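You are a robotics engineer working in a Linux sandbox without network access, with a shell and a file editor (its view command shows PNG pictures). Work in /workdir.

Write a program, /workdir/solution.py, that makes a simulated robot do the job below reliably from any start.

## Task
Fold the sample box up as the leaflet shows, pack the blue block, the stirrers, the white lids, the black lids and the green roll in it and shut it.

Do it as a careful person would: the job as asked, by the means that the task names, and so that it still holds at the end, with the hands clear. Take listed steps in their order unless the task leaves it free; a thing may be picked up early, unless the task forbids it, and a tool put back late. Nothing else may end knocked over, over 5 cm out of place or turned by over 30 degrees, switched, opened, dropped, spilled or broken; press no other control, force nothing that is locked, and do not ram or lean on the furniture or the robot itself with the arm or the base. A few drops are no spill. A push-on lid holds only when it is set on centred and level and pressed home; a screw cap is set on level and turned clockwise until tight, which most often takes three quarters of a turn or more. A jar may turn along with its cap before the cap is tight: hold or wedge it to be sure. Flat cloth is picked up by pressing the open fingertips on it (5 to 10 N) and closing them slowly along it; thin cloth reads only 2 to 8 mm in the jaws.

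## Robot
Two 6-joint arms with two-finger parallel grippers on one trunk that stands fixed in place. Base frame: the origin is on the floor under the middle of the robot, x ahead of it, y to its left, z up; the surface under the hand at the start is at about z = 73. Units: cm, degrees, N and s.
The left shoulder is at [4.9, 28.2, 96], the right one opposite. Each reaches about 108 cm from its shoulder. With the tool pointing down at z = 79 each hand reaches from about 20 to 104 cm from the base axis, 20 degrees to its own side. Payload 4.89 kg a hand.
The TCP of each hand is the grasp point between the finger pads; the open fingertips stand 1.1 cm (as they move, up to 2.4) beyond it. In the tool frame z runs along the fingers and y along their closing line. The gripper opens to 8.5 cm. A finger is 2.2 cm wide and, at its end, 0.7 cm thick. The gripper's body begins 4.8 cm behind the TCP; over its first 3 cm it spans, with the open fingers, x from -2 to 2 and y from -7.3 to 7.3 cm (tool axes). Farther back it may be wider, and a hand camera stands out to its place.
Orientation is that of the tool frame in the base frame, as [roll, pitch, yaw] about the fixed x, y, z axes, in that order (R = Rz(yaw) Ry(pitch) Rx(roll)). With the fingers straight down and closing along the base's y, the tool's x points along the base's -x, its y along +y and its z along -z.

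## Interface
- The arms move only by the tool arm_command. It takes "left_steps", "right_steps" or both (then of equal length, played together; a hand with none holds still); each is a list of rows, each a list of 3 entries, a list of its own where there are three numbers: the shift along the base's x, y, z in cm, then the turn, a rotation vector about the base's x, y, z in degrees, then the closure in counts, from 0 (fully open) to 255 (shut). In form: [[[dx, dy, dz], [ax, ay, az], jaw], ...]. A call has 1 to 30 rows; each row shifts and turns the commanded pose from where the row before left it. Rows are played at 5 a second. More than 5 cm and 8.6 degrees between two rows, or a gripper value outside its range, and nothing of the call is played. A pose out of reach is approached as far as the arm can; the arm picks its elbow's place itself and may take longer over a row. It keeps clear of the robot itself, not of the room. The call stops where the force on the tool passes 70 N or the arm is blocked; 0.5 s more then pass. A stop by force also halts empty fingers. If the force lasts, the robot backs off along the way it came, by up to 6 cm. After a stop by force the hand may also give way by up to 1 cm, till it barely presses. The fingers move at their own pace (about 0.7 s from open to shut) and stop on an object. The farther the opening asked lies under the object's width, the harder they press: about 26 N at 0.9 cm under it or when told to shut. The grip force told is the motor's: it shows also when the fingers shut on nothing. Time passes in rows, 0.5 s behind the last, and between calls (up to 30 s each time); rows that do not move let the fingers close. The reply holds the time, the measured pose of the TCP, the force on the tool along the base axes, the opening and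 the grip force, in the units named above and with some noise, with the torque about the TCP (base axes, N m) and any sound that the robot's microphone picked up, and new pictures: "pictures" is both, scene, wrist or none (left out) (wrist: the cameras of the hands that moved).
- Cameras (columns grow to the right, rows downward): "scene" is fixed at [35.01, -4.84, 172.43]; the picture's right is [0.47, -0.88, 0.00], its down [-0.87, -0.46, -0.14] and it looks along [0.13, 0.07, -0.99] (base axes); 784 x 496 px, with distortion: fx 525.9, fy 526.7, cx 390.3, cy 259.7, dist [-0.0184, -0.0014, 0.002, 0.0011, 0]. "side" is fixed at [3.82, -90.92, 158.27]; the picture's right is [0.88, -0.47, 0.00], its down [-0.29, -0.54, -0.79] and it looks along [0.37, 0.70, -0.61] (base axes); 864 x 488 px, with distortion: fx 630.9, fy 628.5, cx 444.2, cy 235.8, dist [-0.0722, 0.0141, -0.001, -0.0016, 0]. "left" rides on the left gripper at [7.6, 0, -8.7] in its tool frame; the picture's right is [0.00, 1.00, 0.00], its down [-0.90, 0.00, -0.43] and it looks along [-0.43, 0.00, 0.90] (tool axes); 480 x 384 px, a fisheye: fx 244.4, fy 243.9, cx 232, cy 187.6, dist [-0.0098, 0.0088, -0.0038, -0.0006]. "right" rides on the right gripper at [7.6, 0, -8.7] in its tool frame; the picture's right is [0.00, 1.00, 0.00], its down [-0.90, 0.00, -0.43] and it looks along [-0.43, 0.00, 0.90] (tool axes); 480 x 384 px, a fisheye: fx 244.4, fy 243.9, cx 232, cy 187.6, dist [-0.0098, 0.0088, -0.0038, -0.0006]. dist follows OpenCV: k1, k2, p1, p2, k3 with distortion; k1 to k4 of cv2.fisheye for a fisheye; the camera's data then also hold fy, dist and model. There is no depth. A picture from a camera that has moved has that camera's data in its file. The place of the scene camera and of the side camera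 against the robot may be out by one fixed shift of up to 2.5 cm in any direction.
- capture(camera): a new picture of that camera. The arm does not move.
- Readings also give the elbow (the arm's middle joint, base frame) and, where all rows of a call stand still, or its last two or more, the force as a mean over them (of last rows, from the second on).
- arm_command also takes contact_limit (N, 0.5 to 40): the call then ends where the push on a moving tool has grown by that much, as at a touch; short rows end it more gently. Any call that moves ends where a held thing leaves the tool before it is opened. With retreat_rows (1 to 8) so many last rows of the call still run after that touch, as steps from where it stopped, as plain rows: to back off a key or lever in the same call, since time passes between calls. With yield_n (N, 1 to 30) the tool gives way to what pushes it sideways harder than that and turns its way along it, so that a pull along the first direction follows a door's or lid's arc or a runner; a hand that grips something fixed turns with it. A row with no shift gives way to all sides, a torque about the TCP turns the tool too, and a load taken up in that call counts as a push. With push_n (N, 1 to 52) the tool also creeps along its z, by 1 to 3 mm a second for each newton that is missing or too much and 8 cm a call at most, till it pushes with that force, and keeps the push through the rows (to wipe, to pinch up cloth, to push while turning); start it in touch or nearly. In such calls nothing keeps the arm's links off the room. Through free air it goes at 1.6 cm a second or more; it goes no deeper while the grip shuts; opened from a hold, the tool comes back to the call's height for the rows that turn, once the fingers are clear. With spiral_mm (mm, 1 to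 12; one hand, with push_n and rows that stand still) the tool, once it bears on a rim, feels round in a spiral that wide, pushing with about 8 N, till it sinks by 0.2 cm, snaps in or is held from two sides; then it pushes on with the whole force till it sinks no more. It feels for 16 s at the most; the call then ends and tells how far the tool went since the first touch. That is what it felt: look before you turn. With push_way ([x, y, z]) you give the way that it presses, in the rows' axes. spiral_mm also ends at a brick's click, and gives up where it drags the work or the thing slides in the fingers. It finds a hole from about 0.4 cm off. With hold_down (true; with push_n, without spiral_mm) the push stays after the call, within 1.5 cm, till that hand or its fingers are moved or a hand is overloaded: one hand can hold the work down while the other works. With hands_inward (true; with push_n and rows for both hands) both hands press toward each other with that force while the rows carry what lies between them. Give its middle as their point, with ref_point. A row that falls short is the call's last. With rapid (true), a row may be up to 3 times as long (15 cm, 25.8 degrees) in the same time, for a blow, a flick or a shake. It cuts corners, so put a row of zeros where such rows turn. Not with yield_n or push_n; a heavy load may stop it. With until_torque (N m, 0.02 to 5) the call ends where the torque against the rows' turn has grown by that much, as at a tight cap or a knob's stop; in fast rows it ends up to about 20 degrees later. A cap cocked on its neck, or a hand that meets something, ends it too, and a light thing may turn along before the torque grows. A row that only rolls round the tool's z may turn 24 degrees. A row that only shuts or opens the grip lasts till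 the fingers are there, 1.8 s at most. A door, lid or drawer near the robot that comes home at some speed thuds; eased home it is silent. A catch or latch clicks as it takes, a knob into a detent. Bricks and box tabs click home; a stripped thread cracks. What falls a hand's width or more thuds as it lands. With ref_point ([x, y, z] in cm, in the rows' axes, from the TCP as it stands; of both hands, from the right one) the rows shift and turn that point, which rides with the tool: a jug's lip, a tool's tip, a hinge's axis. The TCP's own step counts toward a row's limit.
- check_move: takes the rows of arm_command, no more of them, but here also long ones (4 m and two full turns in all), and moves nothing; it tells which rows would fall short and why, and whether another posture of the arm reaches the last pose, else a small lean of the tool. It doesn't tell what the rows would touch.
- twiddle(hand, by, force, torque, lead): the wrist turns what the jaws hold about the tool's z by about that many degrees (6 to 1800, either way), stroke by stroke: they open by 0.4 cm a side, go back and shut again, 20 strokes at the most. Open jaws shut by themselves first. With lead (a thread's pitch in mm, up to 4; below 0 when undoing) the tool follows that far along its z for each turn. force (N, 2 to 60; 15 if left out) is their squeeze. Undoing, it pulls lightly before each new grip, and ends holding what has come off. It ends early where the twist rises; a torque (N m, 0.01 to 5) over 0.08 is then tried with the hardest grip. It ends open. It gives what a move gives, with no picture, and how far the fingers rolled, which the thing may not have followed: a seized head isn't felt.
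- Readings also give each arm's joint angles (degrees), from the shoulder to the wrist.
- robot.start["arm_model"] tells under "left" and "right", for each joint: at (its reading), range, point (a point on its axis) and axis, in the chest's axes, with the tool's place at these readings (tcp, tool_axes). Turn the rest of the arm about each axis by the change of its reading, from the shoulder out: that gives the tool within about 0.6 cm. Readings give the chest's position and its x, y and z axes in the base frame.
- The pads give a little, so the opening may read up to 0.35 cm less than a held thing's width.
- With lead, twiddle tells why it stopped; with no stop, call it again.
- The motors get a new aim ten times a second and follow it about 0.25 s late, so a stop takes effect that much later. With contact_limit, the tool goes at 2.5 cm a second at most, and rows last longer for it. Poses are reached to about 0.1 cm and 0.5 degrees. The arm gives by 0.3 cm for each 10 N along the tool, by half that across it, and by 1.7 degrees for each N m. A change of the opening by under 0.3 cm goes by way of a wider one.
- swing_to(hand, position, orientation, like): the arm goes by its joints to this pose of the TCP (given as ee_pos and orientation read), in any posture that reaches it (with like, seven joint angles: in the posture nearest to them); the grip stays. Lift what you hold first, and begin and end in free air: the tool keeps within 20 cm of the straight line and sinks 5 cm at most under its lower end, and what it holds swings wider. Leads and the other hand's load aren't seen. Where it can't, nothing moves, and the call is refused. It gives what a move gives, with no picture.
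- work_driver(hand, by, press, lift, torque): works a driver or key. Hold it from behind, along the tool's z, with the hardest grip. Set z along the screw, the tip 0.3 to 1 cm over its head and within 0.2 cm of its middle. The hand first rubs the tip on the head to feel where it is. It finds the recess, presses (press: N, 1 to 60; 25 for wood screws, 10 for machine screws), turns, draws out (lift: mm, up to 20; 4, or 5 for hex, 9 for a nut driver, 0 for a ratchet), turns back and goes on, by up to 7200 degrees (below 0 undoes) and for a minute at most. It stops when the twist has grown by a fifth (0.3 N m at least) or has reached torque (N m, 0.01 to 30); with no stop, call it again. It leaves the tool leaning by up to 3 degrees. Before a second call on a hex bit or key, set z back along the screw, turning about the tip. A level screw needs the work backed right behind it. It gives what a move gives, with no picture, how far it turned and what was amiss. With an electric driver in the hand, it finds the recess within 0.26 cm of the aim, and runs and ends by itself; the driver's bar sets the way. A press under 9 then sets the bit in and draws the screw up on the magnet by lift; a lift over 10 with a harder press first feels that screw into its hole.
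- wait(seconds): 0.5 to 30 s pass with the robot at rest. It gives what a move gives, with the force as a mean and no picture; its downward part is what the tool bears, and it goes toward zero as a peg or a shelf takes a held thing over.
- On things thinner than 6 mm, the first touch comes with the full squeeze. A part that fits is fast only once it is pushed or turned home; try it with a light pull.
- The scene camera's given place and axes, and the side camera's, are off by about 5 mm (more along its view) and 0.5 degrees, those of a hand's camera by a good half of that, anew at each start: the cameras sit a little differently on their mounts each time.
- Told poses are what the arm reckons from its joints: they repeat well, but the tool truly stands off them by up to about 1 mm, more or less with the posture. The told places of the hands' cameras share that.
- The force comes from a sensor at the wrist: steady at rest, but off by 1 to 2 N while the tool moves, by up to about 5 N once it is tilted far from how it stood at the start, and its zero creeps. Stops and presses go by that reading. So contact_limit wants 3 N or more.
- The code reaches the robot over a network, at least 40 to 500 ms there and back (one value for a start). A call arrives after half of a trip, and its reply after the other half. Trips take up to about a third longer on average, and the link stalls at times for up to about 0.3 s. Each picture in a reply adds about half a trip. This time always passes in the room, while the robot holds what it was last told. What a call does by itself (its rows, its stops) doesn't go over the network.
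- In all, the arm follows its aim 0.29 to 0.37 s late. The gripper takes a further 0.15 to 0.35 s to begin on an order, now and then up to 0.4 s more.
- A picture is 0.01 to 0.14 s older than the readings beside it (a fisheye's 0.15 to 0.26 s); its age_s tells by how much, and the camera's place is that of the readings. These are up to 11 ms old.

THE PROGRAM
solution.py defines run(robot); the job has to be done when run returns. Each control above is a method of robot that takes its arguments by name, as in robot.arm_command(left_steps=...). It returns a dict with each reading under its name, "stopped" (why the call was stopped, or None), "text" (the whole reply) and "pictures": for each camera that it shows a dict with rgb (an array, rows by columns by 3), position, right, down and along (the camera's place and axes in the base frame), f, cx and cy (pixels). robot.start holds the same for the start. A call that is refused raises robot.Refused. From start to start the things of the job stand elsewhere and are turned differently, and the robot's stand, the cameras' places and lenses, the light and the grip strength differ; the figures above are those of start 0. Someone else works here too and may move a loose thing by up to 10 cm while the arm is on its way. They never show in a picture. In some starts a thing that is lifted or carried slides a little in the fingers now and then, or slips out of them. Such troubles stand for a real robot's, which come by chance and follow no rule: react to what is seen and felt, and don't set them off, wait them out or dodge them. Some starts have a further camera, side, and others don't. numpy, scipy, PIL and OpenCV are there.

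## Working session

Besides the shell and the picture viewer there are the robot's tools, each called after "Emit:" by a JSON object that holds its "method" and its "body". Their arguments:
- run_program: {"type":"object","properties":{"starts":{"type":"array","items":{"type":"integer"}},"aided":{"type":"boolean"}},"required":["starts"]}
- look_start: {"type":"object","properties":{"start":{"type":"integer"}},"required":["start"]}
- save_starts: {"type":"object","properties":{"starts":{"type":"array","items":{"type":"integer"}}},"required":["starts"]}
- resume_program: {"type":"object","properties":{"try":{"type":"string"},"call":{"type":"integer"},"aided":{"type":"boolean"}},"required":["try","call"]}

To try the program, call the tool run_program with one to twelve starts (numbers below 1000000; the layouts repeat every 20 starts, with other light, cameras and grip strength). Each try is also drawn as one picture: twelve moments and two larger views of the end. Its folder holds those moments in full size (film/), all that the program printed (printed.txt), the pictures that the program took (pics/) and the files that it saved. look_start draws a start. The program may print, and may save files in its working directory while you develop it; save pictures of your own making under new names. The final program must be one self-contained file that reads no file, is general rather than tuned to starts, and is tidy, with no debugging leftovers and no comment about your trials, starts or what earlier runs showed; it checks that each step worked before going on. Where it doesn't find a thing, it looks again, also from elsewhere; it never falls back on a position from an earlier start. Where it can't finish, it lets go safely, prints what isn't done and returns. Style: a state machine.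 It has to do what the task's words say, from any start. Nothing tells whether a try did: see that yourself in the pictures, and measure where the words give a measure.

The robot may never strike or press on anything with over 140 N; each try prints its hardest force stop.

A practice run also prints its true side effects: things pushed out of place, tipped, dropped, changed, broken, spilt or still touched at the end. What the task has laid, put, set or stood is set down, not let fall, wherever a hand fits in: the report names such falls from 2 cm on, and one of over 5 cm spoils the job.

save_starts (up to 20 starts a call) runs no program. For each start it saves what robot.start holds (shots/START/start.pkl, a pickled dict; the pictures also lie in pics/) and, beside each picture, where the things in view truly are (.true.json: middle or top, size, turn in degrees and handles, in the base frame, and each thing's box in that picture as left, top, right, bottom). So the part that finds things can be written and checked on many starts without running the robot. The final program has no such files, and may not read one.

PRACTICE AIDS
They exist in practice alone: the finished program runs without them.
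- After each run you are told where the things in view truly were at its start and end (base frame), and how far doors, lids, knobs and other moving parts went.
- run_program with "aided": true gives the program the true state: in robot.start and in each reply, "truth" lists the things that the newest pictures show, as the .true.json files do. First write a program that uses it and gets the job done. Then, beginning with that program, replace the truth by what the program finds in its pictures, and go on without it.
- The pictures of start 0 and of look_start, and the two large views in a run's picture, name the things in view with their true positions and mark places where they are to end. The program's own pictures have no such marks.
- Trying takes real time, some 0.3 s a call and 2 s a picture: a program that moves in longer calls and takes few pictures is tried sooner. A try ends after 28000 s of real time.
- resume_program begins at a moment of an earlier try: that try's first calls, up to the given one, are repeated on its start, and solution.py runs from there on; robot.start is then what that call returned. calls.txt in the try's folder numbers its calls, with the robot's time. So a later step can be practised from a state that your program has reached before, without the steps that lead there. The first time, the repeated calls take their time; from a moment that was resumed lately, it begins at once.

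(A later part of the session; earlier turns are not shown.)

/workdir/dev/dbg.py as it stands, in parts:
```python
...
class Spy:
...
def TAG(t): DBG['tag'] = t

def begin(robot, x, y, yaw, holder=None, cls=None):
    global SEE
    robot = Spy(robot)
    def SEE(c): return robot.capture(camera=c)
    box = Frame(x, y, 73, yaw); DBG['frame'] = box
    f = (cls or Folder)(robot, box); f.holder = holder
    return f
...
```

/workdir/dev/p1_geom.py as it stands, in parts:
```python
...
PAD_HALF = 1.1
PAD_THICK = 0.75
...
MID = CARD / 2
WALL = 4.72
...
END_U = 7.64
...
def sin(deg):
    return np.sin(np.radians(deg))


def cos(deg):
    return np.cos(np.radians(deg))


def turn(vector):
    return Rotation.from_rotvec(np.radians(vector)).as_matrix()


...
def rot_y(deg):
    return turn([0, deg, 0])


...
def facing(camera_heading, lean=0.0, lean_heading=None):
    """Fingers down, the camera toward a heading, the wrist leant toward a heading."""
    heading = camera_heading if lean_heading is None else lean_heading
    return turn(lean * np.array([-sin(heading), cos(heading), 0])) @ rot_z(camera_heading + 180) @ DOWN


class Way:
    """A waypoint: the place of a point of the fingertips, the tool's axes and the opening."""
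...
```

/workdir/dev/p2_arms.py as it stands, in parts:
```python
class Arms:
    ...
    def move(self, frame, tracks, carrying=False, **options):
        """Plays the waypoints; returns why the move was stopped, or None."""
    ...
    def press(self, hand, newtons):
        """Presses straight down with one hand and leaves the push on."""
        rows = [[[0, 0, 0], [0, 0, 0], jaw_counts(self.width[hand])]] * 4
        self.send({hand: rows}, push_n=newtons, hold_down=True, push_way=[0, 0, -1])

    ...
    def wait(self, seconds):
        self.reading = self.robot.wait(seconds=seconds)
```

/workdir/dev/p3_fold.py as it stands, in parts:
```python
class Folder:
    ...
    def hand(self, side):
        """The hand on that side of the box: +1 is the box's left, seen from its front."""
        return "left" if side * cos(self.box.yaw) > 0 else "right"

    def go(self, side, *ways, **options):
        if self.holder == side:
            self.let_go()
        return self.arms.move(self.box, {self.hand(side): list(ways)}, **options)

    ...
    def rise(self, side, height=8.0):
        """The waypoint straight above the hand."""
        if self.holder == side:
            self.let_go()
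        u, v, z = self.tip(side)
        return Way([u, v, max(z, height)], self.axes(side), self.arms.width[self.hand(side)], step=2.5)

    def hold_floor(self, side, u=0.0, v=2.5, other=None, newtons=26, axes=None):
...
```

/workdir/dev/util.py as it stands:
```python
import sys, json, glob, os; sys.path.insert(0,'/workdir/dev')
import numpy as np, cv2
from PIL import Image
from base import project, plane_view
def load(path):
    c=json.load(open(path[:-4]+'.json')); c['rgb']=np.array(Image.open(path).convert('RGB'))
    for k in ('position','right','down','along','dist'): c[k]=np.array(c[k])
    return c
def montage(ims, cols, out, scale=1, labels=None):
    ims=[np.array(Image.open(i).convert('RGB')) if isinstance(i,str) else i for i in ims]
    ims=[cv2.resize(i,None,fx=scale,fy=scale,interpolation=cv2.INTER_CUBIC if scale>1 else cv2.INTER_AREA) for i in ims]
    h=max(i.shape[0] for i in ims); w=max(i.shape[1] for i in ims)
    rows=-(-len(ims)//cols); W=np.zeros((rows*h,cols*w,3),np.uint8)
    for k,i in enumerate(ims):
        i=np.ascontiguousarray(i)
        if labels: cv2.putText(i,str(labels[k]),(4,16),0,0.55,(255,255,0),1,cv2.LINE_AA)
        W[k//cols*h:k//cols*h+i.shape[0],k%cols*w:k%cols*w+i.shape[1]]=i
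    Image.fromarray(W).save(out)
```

```bash
cd /workdir && ./L && ls runs/021_start4 runs/021_start4/pics runs/021_start4/film && cat shots/4/pics/000_scene.true.json | head -150
```

```text
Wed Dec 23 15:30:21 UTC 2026
/workdir/runs/021_start4
[1]  t=105.0 | l 28N | R -6.96,-1.91,5.04 F-2,-2,15 w0.00 heard: click, click
t: 105.0
left_ee_pos: [46.47, 1.0, 74.52]
left_orientation: [-179.9, 14.2, 0.9]
left_ft_force: [-3.0, 2.1, 28.4]
left_mean force: [-2.87, 2.21, 28.18]
left_still pressing with: 30
left_wrist_torque: [-0.05, -0.22, 0.04]
left_grip_width: 8.55
left_grip_force: 0.6
left_joint angles: [28.9, 36.7, 0.0, 103.0, 127.3, 83.1, -151.0]
left_elbow: [27.91, 29.1, 130.1]
right_ee_pos: [35.93, -0.61, 80.46]
right_orientation: [-179.9, 0.3, -179.7]
right_ft_force: [-1.7, -2.3, 15.2]
right_mean force: [-1.8, -2.2, 14.83]
right_wrist_torque: [-0.1, -0.1, 0.02]
right_grip_width: 0.0
right_grip_force: 23.4
right_joint angles: [39.0, 21.1, 0.0, 121.2, 142.5, 90.2, 38.7]
right_elbow: [17.5, -31.81, 135.6]
right joints allow a turn about the tool's z of: [130.0, -210.0]
chest position: [-0.05, -0.01, 96.01]
chest axes: [[1.0, 0.0, 0.0007], [0.0, 1.0, 0.0], [-0.0007, 0.0, 1.0]]
heard: click, click
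[2]  SEE right box[42.9, 1.3, 73.1] yaw0.0 tilt0 RS=89 LS=89 RFE=90 LFE=90 RBE=-32 FW=90 WT=82 IW=97
sample box [42.9, 1.3, 73.1] None
sample box inside None None
sample box wall top [35.6, 1.3, 77.9] 81.8
sample box inner wall [36.0, 1.3, 75.6] 97.3
sample box front wall [35.3, 1.3, 75.5] 89.9
sample box back wall [53.0, 1.3, 73.1] 0.2
sample box right front ear [35.6, -5.4, 75.6] 90.1
sample box left front ear [35.7, 8.1, 75.6] 90.1
sample box right side [42.9, -8.4, 75.5] 88.8
sample box left side [43.0, 11.0, 75.5] 88.8
sample box right back ear [52.5, -9.8, 75.5] -31.7
[3]  t=106.1 | l 29N | R -7.05,-1.93,7.94 F-1,0,-1 w0.00 
[4]  SEE right box[42.9, 1.3, 73.1] yaw0.0 tilt0 RS=89 LS=89 RFE=90 LFE=90 RBE=-32 FW=89 WT=82 IW=97
[5]  t=110.8 | L -0.23,2.14,0.78 F-0,1,7 w8.53 | R 9.10,-15.86,7.93 F-1,0,-0 w5.04 
[6] press t=112.4 | L -0.16,2.11,0.53 F-1,2,24 w8.55 
[7] sweep t=117.8 | l 26N | R 4.49,-8.73,2.38 F1,-1,-0 w2.16 
[8]  SEE right box[42.9, 1.3, 73.1] yaw0.0 tilt0 RS=89 LS=89 RFE=90 LFE=90 RBE=155 FW=90 WT=91 IW=88
[9] off t=120.9 | l 26N | R 8.12,-8.52,7.88 F-1,0,-1 w4.97 
[10]  SEE right box[42.9, 1.3, 73.1] yaw0.0 tilt0 RS=89 LS=89 RFE=90 LFE=90 RBE=84 FW=90 WT=91 IW=88
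[11]  t=125.6 | L 8.90,16.02,7.90 F0,0,0 w5.04 | R 0.09,-1.89,0.64 F-1,0,-1 w8.53 
[12] press t=127.1 | R 0.22,-1.87,0.37 F0,-2,24 w8.61 
[13] sweep t=132.5 | L 4.19,8.89,2.45 F0,0,-0 w2.24 | r 25N 
[14]  SEE left box[42.9, 1.3, 73.1] yaw0.0 tilt0 RS=89 LS=89 RFE=90 RBE=83 LBE=157 FW=89 WT=91 IW=88
[15] off t=135.6 | L 7.87,8.73,7.93 F0,0,-0 w5.04 | r 25N 
[16]  SEE left box[42.9, 1.3, 73.1] yaw0.0 tilt0 RS=89 LS=89 RFE=90 RBE=83 LBE=85 FW=89 WT=91 IW=88
[17]  SEE scene box[42.9, 1.3, 73.1] yaw0.0 tilt0 RS=89 LS=89 RFE=90 RBE=83 LBE=85 FW=89 WT=91 IW=88
[18]  t=137.8 | R -2.48,-1.77,0.46 F18,-2,42 w8.55 
[19]  SEE right box[40.4, 1.5, 73.1] yaw0.0 tilt0 RS=90 RFE=90 LFE=90 RBE=83 LBE=85 FW=89 WT=93 IW=86
[20]  t=142.6 | L 20.74,14.99,8.01 F-0,1,0 w0.00 | R 20.10,-2.31,0.38 F-4,-2,24 w8.55 
[21] press t=144.1 | R 20.11,-2.30,0.37 F-4,-2,26 w8.55 
[22] edge t=146.7 | L 20.72,13.97,-0.03 F-1,10,3 w0.00 | r 26N 
[23]  t=147.9 | L 20.74,13.96,-0.03 F-2,13,3 w0.00 | r 26N 
[24] lift t=150.2 | L 20.79,12.10,3.33 F-3,12,10 w0.00 | r 26N 
[25]  SEE left box[39.9, 1.4, 73.2] yaw-1.0 tilt0 RS=90 LS=90 RBE=83 LBE=85 LW=59
[26] over t=155.5 | L 20.76,7.53,0.70 F1,-1,5 w0.00 | r 26N 
[27]  SEE left box[39.9, 1.4, 73.2] yaw-1.0 tilt0 RS=90 LS=90 RBE=83 LBE=85 LW=169
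[28] back t=157.6 | L 20.72,12.67,7.96 F0,0,-0 w0.00 | r 26N 
[29]  SEE left box[39.9, 1.4, 73.2] yaw-1.0 tilt0 RS=90 LS=90 RBE=83 LBE=85 LW=91
[30]  t=160.7 | L 19.96,2.54,0.74 F0,0,1 w8.53 | R 20.69,-14.93,7.86 F-1,0,-1 w0.00 
[31] press t=162.3 | L 20.00,2.54,0.38 F-4,3,25 w8.55 
[32] edge t=164.9 | l 25N | R 20.72,-14.35,-0.01 F-2,-19,6 w0.00 
[33] lift t=167.2 | l 25N | R 20.73,-12.05,3.24 F-0,-5,3 w0.00 
[34]  SEE right box[40.0, 1.5, 73.2] yaw0.0 tilt0 RS=90 LS=90 RBE=83 LBE=85 RW=67 LW=91
[35] over t=172.6 | l 25N | R 20.67,-7.70,0.63 F-1,-4,7 w0.00 
[36]  SEE right box[40.0, 1.5, 73.2] yaw0.0 tilt0 RS=90 LS=90 RBE=83 LBE=85 RW=172 LW=91
[37] back t=174.7 | l 25N | R 20.63,-12.60,7.91 F-0,1,0 w0.00 
[38]  SEE right box[40.0, 1.5, 73.2] yaw0.0 tilt0 RS=90 LS=90 RBE=83 LBE=85 RW=94 LW=91
[39]  t=179.3 | L 17.95,3.82,0.51 F0,-0,1 w8.53 | R 32.40,-4.42,7.86 F-0,1,0 w0.00 
[40] press t=180.9 | L 17.94,3.84,0.38 F-4,2,26 w8.55 
[41] edge t=183.5 | l 26N | R 31.19,-4.38,-0.00 F3,0,2 w0.00 
[42]  t=184.7 | l 26N | R 31.07,-4.47,0.01 F12,-1,1 w0.00 
[43] lift t=187.1 | l 26N | R 29.51,-4.54,3.19 F12,-2,9 w0.00 
[44]  SEE right box[39.8, 1.7, 73.2] yaw-1.0 tilt0 LS=90 RBE=83 LBE=85 FLAP=54 RW=94 LW=91
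[45] over t=192.3 | l 26N | R 25.54,-4.37,1.92 F10,-4,30 w0.00 
[46]  SEE right box[39.8, 1.7, 73.2] yaw-1.0 tilt0 LS=90 RBE=83 LBE=85 FLAP=134 RW=94 LW=91
[47] back t=194.4 | l 26N | R 29.96,-4.41,7.90 F-0,0,-0 w0.00 
[48]  SEE right box[39.8, 1.7, 73.2] yaw-1.0 tilt0 LS=90 RBE=83 LBE=85 FLAP=73 RW=94 LW=91
[49]  SEE scene box[39.8, 1.7, 73.2] yaw-1.0 tilt0 LS=90 RBE=83 LBE=85 FLAP=73 RW=94 LW=91
runs/021_start4:
calls.txt
film
film.png
log.txt
pics
printed.txt
solution.py

runs/021_start4/film:
00_82s.png
01_90s.png
02_105s.png
03_111s.png
04_126s.png
05_133s.png
06_144s.png
07_156s.png
08_175s.png
09_185s.png
10_195s.png
11_195s.png

runs/021_start4/pics:
065_right.json
065_right.png
067_right.json
067_right.png
073_right.json
073_right.png
075_right.json
075_right.png
081_left.json
081_left.png
083_left.json
083_left.png
084_scene.json
084_scene.png
086_right.json
086_right.png
093_left.json
093_left.png
096_left.json
096_left.png
098_left.json
098_left.png
104_right.json
104_right.png
106_right.json
106_right.png
109_right.json
109_right.png
116_right.json
116_right.png
118_right.json
118_right.png
121_right.json
121_right.png
122_scene.json
122_scene.png
{"time_s": 0.0, "things": [{"name": "sample box", "centre": [42.5, 1.1, 73.1], "size": [19.3, 15.3, 0.3], "yaw": -89.0, "tilt": 0, "foot_top_z": [73.0, 73.3], "box": [369, 236, 483, 327]}, {"name": "blue block", "centre": [62.1, 22.0, 73.8], "size": [6.5, 4.0, 1.6], "yaw": 149.0, "tilt": 0, "foot_top_z": [73.0, 74.6], "box": [289, 162, 326, 204]}, {"name": "sample box inside", "top": [42.7, 1.1, 73.3], "size": [16.6, 11.6], "yaw": -89.0}, {"name": "stirrers", "centre": [27.8, -20.6, 73.8], "size": [9.0, 2.3, 1.7], "yaw": 146.0, "tilt": 0, "foot_top_z": [73.0, 74.7], "box": [537, 331, 573, 381]}, {"name": "white lids",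 "centre": [26.8, 22.0, 73.8], "size": [5.4, 5.4, 1.7], "yaw": -41.0, "tilt": 0, "foot_top_z": [73.0, 74.7], "box": [297, 361, 329, 392]}, {"name": "black lids", "centre": [47.7, -26.2, 73.8], "size": [5.4, 5.4, 1.7], "yaw": 142.0, "tilt": 0, "foot_top_z": [73.0, 74.7], "box": [557, 229, 589, 259]}, {"name": "green roll", "centre": [42.0, 21.1, 73.8], "size": [4.5, 4.5, 1.7], "yaw": -106.0, "tilt": 0, "foot_top_z": [73.0, 74.7], "box": [302, 277, 328, 302]}, {"name": "sample box right lid wing", "centre": [62.5, -9.6, 73.1], "handles": [[63.6, -10.9, 73.1]], "moves": "turns", "axis": [-1.0, -0.01, 0.0], "pivot": [62.2, -7.8, 73.1], "now": 0.0, "shut_open": [90.0, 0.0], "box": [462, 143, 488, 208]}, {"name": "sample box right back ear", "centre": [52.6, -10.7, 73.1], "handles": [[54.6, -10.3, 73.1]], "moves": "turns", "axis": [0.01, -1.0, 0.0], "pivot": [50.0, -10.8, 73.1], "now": 0.0, "shut_open": [90.0, 0.0], "box": [473, 208, 499, 238]}, {"name": "leaflet", "centre": [68.6, -51.5, 86.3], "size": [42.0, 19.3, 26.5], "yaw": -90.0, "tilt": 0, "foot_top_z": [73.0, 99.5], "box": [574, 20, 803, 185]}, {"name": "folded blue t-shirt", "centre": [43.1, 45.8, 75.9], "size": [28.6, 37.2, 2.0], "yaw": -89.0, "tilt": 0, "foot_top_z": [74.6, 77.1], "box": [96, 196, 257, 405]}, {"name": "leaflet", "centre": [83.7, -2.2, 86.3], "size": [42.0, 19.3, 26.5], "yaw": -90.0, "tilt": 0, "foot_top_z": [73.0, 99.5], "box": [303, -5, 563, 123]}, {"name": "folded red t-shirt", "centre": [43.8, 46.1, 73.9], "size": [28.6, 37.2, 2.0], "yaw": -91.0, "tilt": 0, "foot_top_z": [72.6, 75.2], "box": [94, 198, 254, 394]}, {"name": "sample box right side", "centre": [42.7, -10.9, 73.1], "moves": "turns", "axis": [-1.0, -0.01, 0.0], "pivot": [42.6, -8.5, 73.1], "now": 0.0, "shut_open": [90.0, 0.0], "box":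 [475, 236, 509, 318]}, {"name": "brass thumb nut", "centre": [42.7, -45.7, 79.9], "size": [3.0, 3.0, 1.6], "yaw": -90.0, "tilt": 0, "foot_top_z": [79.1, 80.7], "box": [692, 248, 712, 267]}, {"name": "sample box lid", "centre": [62.0, 1.4, 73.1], "moves": "turns", "axis": [0.01, -1.0, 0.0], "pivot": [54.9, 1.3, 73.1], "now": 0.0, "shut_open": [90.0, 0.0], "box": [365, 139, 470, 219]}]}
```

View /workdir/start0/pics/000_side.png

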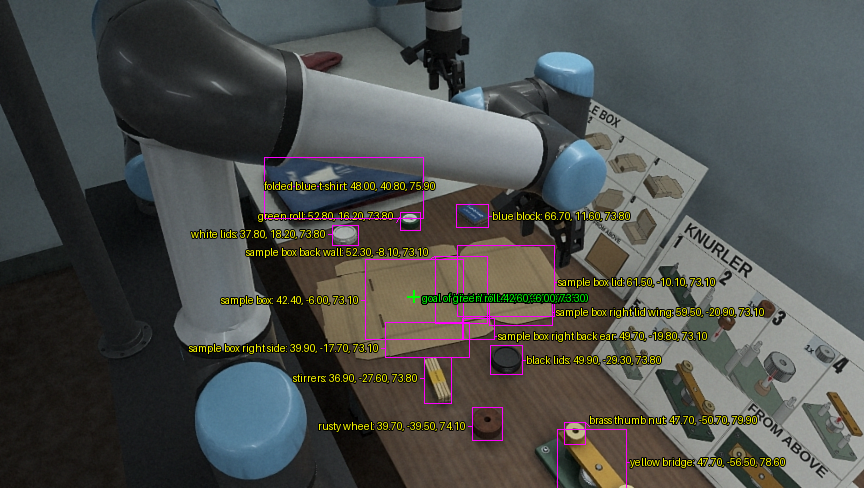

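View /workdir/runs/021_start4/film.png

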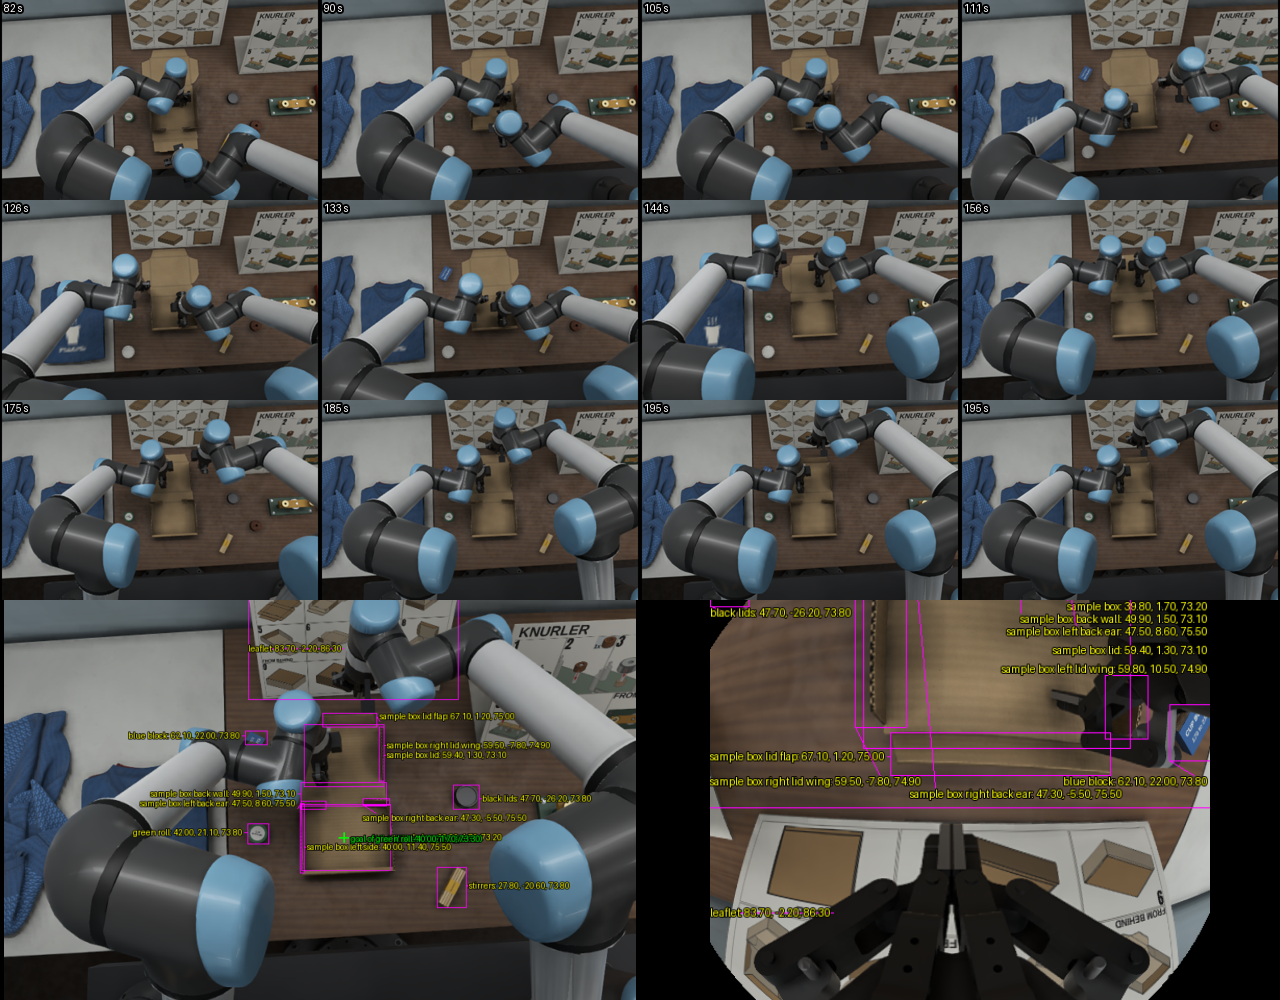

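```bash
cd /workdir && ls -la pics | head -80; cat runs/021_start4/calls.txt | tail -12
```

```text
total 860
drwxr-xr-x 2 agent agent   4096 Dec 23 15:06 .
drwxr-xr-x 8 agent agent   4096 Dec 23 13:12 ..
-rw-r--r-- 1 agent agent 868685 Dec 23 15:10 m.png
83 174.7 s capture
84 179.3 s arm_command
85 180.9 s arm_command
86 183.5 s arm_command
87 184.7 s arm_command
88 187.1 s arm_command
89 187.1 s capture
90 192.3 s arm_command
91 192.4 s capture
92 194.4 s arm_command
93 194.5 s capture
94 194.7 s capture
```

```bash
cd /workdir && cat >> dev/p3_fold.py <<'EOF'

    def raise_back(self, side):
        """Takes a lid wing as a handle and swings the back wall up against the ears."""
        hinge = np.array([END_U, 0, MID])

        def handle(angle, width, clear=0.0, step=1.6, rest=0):
            swing = rot_y(-angle)
            point = hinge + swing @ [12.6 + clear * sin(30), side * 9.1, 1.2 + clear * cos(30)]
            return Way(point, swing @ facing(180, 30, 0), width, step, rest=rest)

        self.hold_floor(-side, u=-1.0, v=5.0, other=handle(0, 4.0, 8, 4.0), axes=facing(-90 * side, 15))
        TAG('grip')
        self.go(side, handle(0, 4.0, step=2.5), handle(0, 0, rest=6))
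        SEE(self.hand(side))
        TAG('swing')
        self.go(side, *[handle(a, 0) for a in range(8, 49, 8)])
        SEE('side')
        self.go(side, *[handle(a, 0) for a in range(56, 97, 8)], handle(96, 0, rest=4))
        SEE('side')
        self.go(side, *[handle(a, 0) for a in range(88, 47, -8)], handle(48, 3.0, rest=4))
        SEE('side')
        self.go(side, handle(48, 3.0, 6, 2.5))
        SEE('side')

    def shut_lid(self, side):
        axes = facing(90 * side, 15)

        def corner(u, z, step=1.6, rest=0):
            return Way([u, 3 * side, z], axes, 0, step, [-PAD_THICK, 0, 0], rest)

        def behind(a):
            return corner(END_U + 19.2 * cos(a) + MID, 19.2 * sin(a) - 1.8)

        def on_lid(a, r=12.0, **how):
            return corner(END_U - r * cos(a) + MID * sin(a), WALL + MID + r * sin(a) + MID * cos(a), **how)

        guide = turn([-15 * -side, 0, 0]) @ facing(180, 12)

        def post(z, step=4.0, u=-6.6):
            return Way([u, -6 * side, z], guide, 0, step, [PAD_HALF, 0, 0])

        self.arms.move(self.box, {
            self.hand(-side): [self.rise(-side), post(9), post(9), post(5.6, 2.0)],
            self.hand(side): [self.rise(side, 22), corner(26.5, 22, 4.0), corner(26.5, 9, 3.0)]})
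        self.arms.press(self.hand(-side), 20)
        self.holder = -side
        SEE('side')
        TAG('behind')
        self.go(side, *[behind(a) for a in range(34, 91, 8)])
        SEE('side')
        self.go(side, *[on_lid(a) for a in range(85, 39, -9)])
        SEE('side')
        self.go(side, *[on_lid(a, step=1.0) for a in (32, 24)])
        SEE(self.hand(-side))
        self.go(side, *[on_lid(a, step=0.6) for a in (16, 8)])
        SEE(self.hand(-side))
        SEE('side')
        TAG('guide off')
        self.go(-side, post(6.0, 1.0, -7.2), post(9, 2.0, -12))
        SEE(self.hand(-side))
        TAG('home')
        self.go(side, on_lid(0, step=0.5), on_lid(-2.5, step=0.3, rest=5))
        SEE(self.hand(-side))
        self.go(side, on_lid(4, step=0.5), self.rise(side, 12))
        SEE(self.hand(-side))
        self.arms.wait(3)
        SEE('side')
EOF
cat > dev/e7.py <<'EOF'
SKIP=False
def run(robot):
    f=begin(robot,39.8,1.7,-1.0,1)
    f.raise_back(-1)
    f.shut_lid(-1)
EOF
./B e7
```

```text
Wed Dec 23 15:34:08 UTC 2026
```

Emit:
{"method": "resume_program", "body": {"try": "021_start4", "call": 92, "aided": true}}

```text
start 4: the program ran to its end; ended at 245 s after 32 calls; force stops 0; side effects: none; picture: runs/022_start4/film.png
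truly, at the start (base frame, cm): sample box middle [42.5, 1.1, 73.1], turned -89.0 degrees; blue block middle [62.1, 22.0, 73.8], turned 149.0 degrees; sample box inside top [42.7, 1.1, 73.3], turned -89.0 degrees; stirrers middle [27.8, -20.6, 73.8], turned 146.0 degrees; white lids middle [26.8, 22.0, 73.8], turned -41.0 degrees; black lids middle [47.7, -26.2, 73.8], turned 142.0 degrees; green roll middle [42.0, 21.1, 73.8], turned -106.0 degrees; sample box right lid wing middle [62.5, -9.6, 73.1], turned to 0.0 degrees (shut 90.0, open 0.0); sample box right back ear middle [52.6, -10.7, 73.1], turned to 0.0 degrees (shut 90.0, open 0.0); leaflet middle [68.6, -51.5, 86.3], turned -90.0 degrees; folded blue t-shirt middle [43.1, 45.8, 75.9], turned -89.0 degrees; leaflet middle [83.7, -2.2, 86.3], turned -90.0 degrees; folded red t-shirt middle [43.8, 46.1, 73.9], turned -91.0 degrees; sample box right side middle [42.7, -10.9, 73.1], turned to 0.0 degrees (shut 90.0, open 0.0); brass thumb nut middle [42.7, -45.7, 79.9], turned -90.0 degrees; sample box lid middle [62.0, 1.4, 73.1], turned to 0.0 degrees (shut 90.0, open 0.0)
truly, at the end (base frame, cm): blue block middle [62.1, 22.0, 73.8], turned 149.0 degrees; sample box inside top [39.8, 1.8, 73.3], turned -92.0 degrees; stirrers middle [27.8, -20.6, 73.8], turned 146.0 degrees; white lids middle [26.8, 22.0, 73.8], turned -41.0 degrees; black lids middle [47.7, -26.2, 73.8], turned 142.0 degrees; green roll middle [42.0, 21.1, 73.8], turned -106.0 degrees; sample box wall top middle [32.2, 2.0, 77.8], turned to 94.1 degrees (shut 90.0, open 0.0); sample box lid middle [40.3, 1.7, 77.7], turned to 93.6 degrees (shut 90.0, open 0.0); sample box front wall middle [31.9, 2.0, 75.5], turned to 89.4 degrees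 (shut 90.0, open 0.0); sample box inner wall middle [32.6, 2.0, 75.5], turned to 85.0 degrees (shut 90.0, open 0.0); sample box lid flap middle [33.1, 1.9, 75.7], turned to 86.0 degrees (shut 90.0, open 0.0); sample box right lid wing middle [39.8, -7.4, 75.9], turned to 90.1 degrees (shut 90.0, open 0.0); sample box right side middle [39.3, -7.9, 75.5], turned to 89.8 degrees (shut 90.0, open 0.0); sample box left side middle [39.9, 11.4, 75.5], turned to 89.8 degrees (shut 90.0, open 0.0); sample box back wall middle [47.3, 1.5, 75.5], turned to 87.4 degrees (shut 90.0, open 0.0); sample box left lid wing middle [40.3, 11.0, 75.9], turned to 87.8 degrees (shut 90.0, open 0.0)
truly, parts that move: sample box right lid wing turns from 90 (shut) to 0 (open) degrees: 0 at the start, 0 to 172 on the way, 90.1 at the end; sample box right back ear turns from 90 (shut) to 0 (open) degrees: 0 at the start, -31.7 to 154.8 on the way, 83.1 at the end; sample box right side turns from 90 (shut) to 0 (open) degrees: 0 at the start, 0 to 89.8 on the way, 89.8 at the end; sample box lid turns from 90 (shut) to 0 (open) degrees: 0 at the start, -1.6 to 93.6 on the way, 93.6 at the end; sample box wall top turns from 90 (shut) to 0 (open) degrees: 75.3 at the start, 75.3 to 95.2 on the way, 94.1 at the end; sample box back wall turns from 90 (shut) to 0 (open) degrees: 0.2 at the start, -0.2 to 87.7 on the way, 87.4 at the end; sample box inner wall turns from 90 (shut) to 0 (open) degrees: 103.6 at the start, 85 to 103.6 on the way, 85 at the end; sample box front wall turns from 90 (shut) to 0 (open) degrees: 89.6 at the start, 89.3 to 90.5 on the way, 89.4 at the end
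```

```bash
cd /workdir && ./L && python3 - <<'EOF'
import sys; sys.path.insert(0,'dev')
from util import *
fs=sorted(glob.glob('runs/022_start4/pics/*_side.png'))
ims=[np.array(Image.open(f).convert('RGB'))[90:400,250:700] for f in fs]
montage(ims,3,'pics/m.png',1,[os.path.basename(f) for f in fs])
fs=sorted(glob.glob('runs/022_start4/pics/*_left.png'))
montage(fs,3,'pics/m2.png',1,[os.path.basename(f) for f in fs])
EOF
```

```text
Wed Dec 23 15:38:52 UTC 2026
/workdir/runs/022_start4
[1]  t=197.6 | L -0.99,5.10,1.10 F-0,4,19 w8.55 | R 24.32,-9.10,8.23 F-1,1,-1 w4.00 
[2] press t=199.2 | L -1.02,5.10,0.99 F-1,2,26 w8.55 
[3] grip t=202.2 | l 26N | R 20.28,-9.05,1.24 F1,-0,-1 w0.29 
[4]  SEE right box[39.8, 1.8, 73.2] yaw-1.0 tilt0 LS=90 LFE=90 LBE=85 FW=90 WT=95 IW=85 FLAP=73 RW=90
[5] swing t=205.5 | l 24N | R 15.36,-9.16,10.34 F3,-3,1 w0.29 
[6]  SEE side box[39.7, 1.8, 73.3] yaw-1.0 tilt1 LS=90 LFE=90 LBE=86 FW=90 WT=95 IW=85 LID=6 FLAP=73 RW=90
[7]  t=209.8 | l 27N | R 5.56,-9.41,12.86 F12,-11,12 w0.29 
[8]  SEE side box[39.5, 1.7, 73.2] yaw-3.0 tilt1 LS=90 LFE=90 LBE=89 FW=89 WT=95 IW=85 BW=88 LID=6 RW=90
[9]  t=214.5 | l 24N | R 15.20,-9.04,10.21 F0,-0,0 w2.99 
[10]  SEE side box[39.6, 1.8, 73.1] yaw-1.0 tilt0 LS=90 LFE=90 LBE=85 FW=90 WT=95 IW=85 BW=36 LID=-2 RW=90
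[11]  t=216.0 | l 26N | R 13.35,-9.04,15.88 F-0,-0,0 w2.99 
[12]  SEE side box[39.6, 1.8, 73.2] yaw-1.0 tilt0 LS=90 RFE=90 LFE=90 LBE=85 FW=89 WT=95 IW=85 BW=36 RW=90
[13]  t=221.6 | L -7.75,6.04,5.53 F1,0,1 w0.00 | R 27.29,-2.90,8.91 F-1,0,0 w0.00 
[14]  t=223.2 | L -7.74,6.04,4.92 F-1,3,21 w0.00 
[15]  SEE side box[39.6, 1.8, 73.1] yaw-1.0 tilt0 LS=90 RFE=90 LFE=90 FW=90 WT=95 IW=85 LID=-2 FLAP=73 RW=90
[16] behind t=227.3 | l 19N | R 8.64,-2.95,17.32 F1,-1,-0 w0.00 
[17]  SEE side box[39.6, 1.8, 73.2] yaw-1.0 tilt0 LS=90 RFE=90 LFE=90 FW=90 WT=94 IW=85 LID=6 FLAP=73 RW=90
[18]  t=230.4 | l 19N | R -0.64,-2.93,12.72 F1,-0,0 w0.00 
[19]  SEE side box[39.6, 1.8, 73.2] yaw-1.0 tilt0 LS=90 LFE=90 FW=90 WT=94 IW=85 LID=48 FLAP=73 RW=90 LW=87
[20]  t=232.2 | l 20N | R -2.37,-2.96,9.98 F3,-1,2 w0.00 
[21]  SEE left box[39.6, 1.8, 73.1] yaw-1.0 tilt0 LS=90 LFE=90 FW=90 WT=94 IW=85 LID=64 FLAP=91 RW=90 LW=88
[22]  t=234.3 | l 19N | R -3.36,-2.96,6.81 F2,0,3 w0.00 
[23]  SEE left box[39.6, 1.8, 73.1] yaw-2.0 tilt0 RFE=90 LFE=90 FW=89 WT=94 IW=85 LID=82 FLAP=103 RW=90 LW=88
[24]  SEE side box[39.6, 1.8, 73.1] yaw-2.0 tilt0 RFE=90 LFE=90 FW=89 WT=94 IW=85 LID=82 FLAP=103 RW=90 LW=88
[25] guide off t=236.3 | L -13.16,6.08,8.90 F1,-0,0 w0.00 
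[26]  SEE left box[39.6, 1.8, 73.1] yaw-2.0 tilt0 RS=90 RFE=90 LFE=90 FW=89 WT=94 IW=85 LID=83 FLAP=94 RW=90
[27] home t=239.4 | R -3.44,-2.92,4.73 F-1,-0,6 w0.00 
[28]  SEE left box[39.6, 1.8, 73.1] yaw-2.0 tilt0 RS=90 RFE=90 LFE=90 FW=89 WT=94 IW=85 LID=94 FLAP=86 RW=90
[29]  t=241.5 | R -3.34,-2.88,11.97 F-1,0,0 w0.00 
[30]  SEE left box[39.6, 1.8, 73.1] yaw-2.0 tilt0 RS=90 RFE=90 LFE=90 FW=89 WT=94 IW=85 LID=94 FLAP=86 RW=90
[31]  t=245.2 | L -13.13,6.06,8.92 F0,0,0 w0.00 | R -3.34,-2.87,11.98 F-0,0,0 w0.00 
[32]  SEE side box[39.6, 1.8, 73.1] yaw-2.0 tilt0 RS=90 RFE=90 LFE=90 FW=89 WT=94 IW=85 LID=94 FLAP=86 RW=90
```

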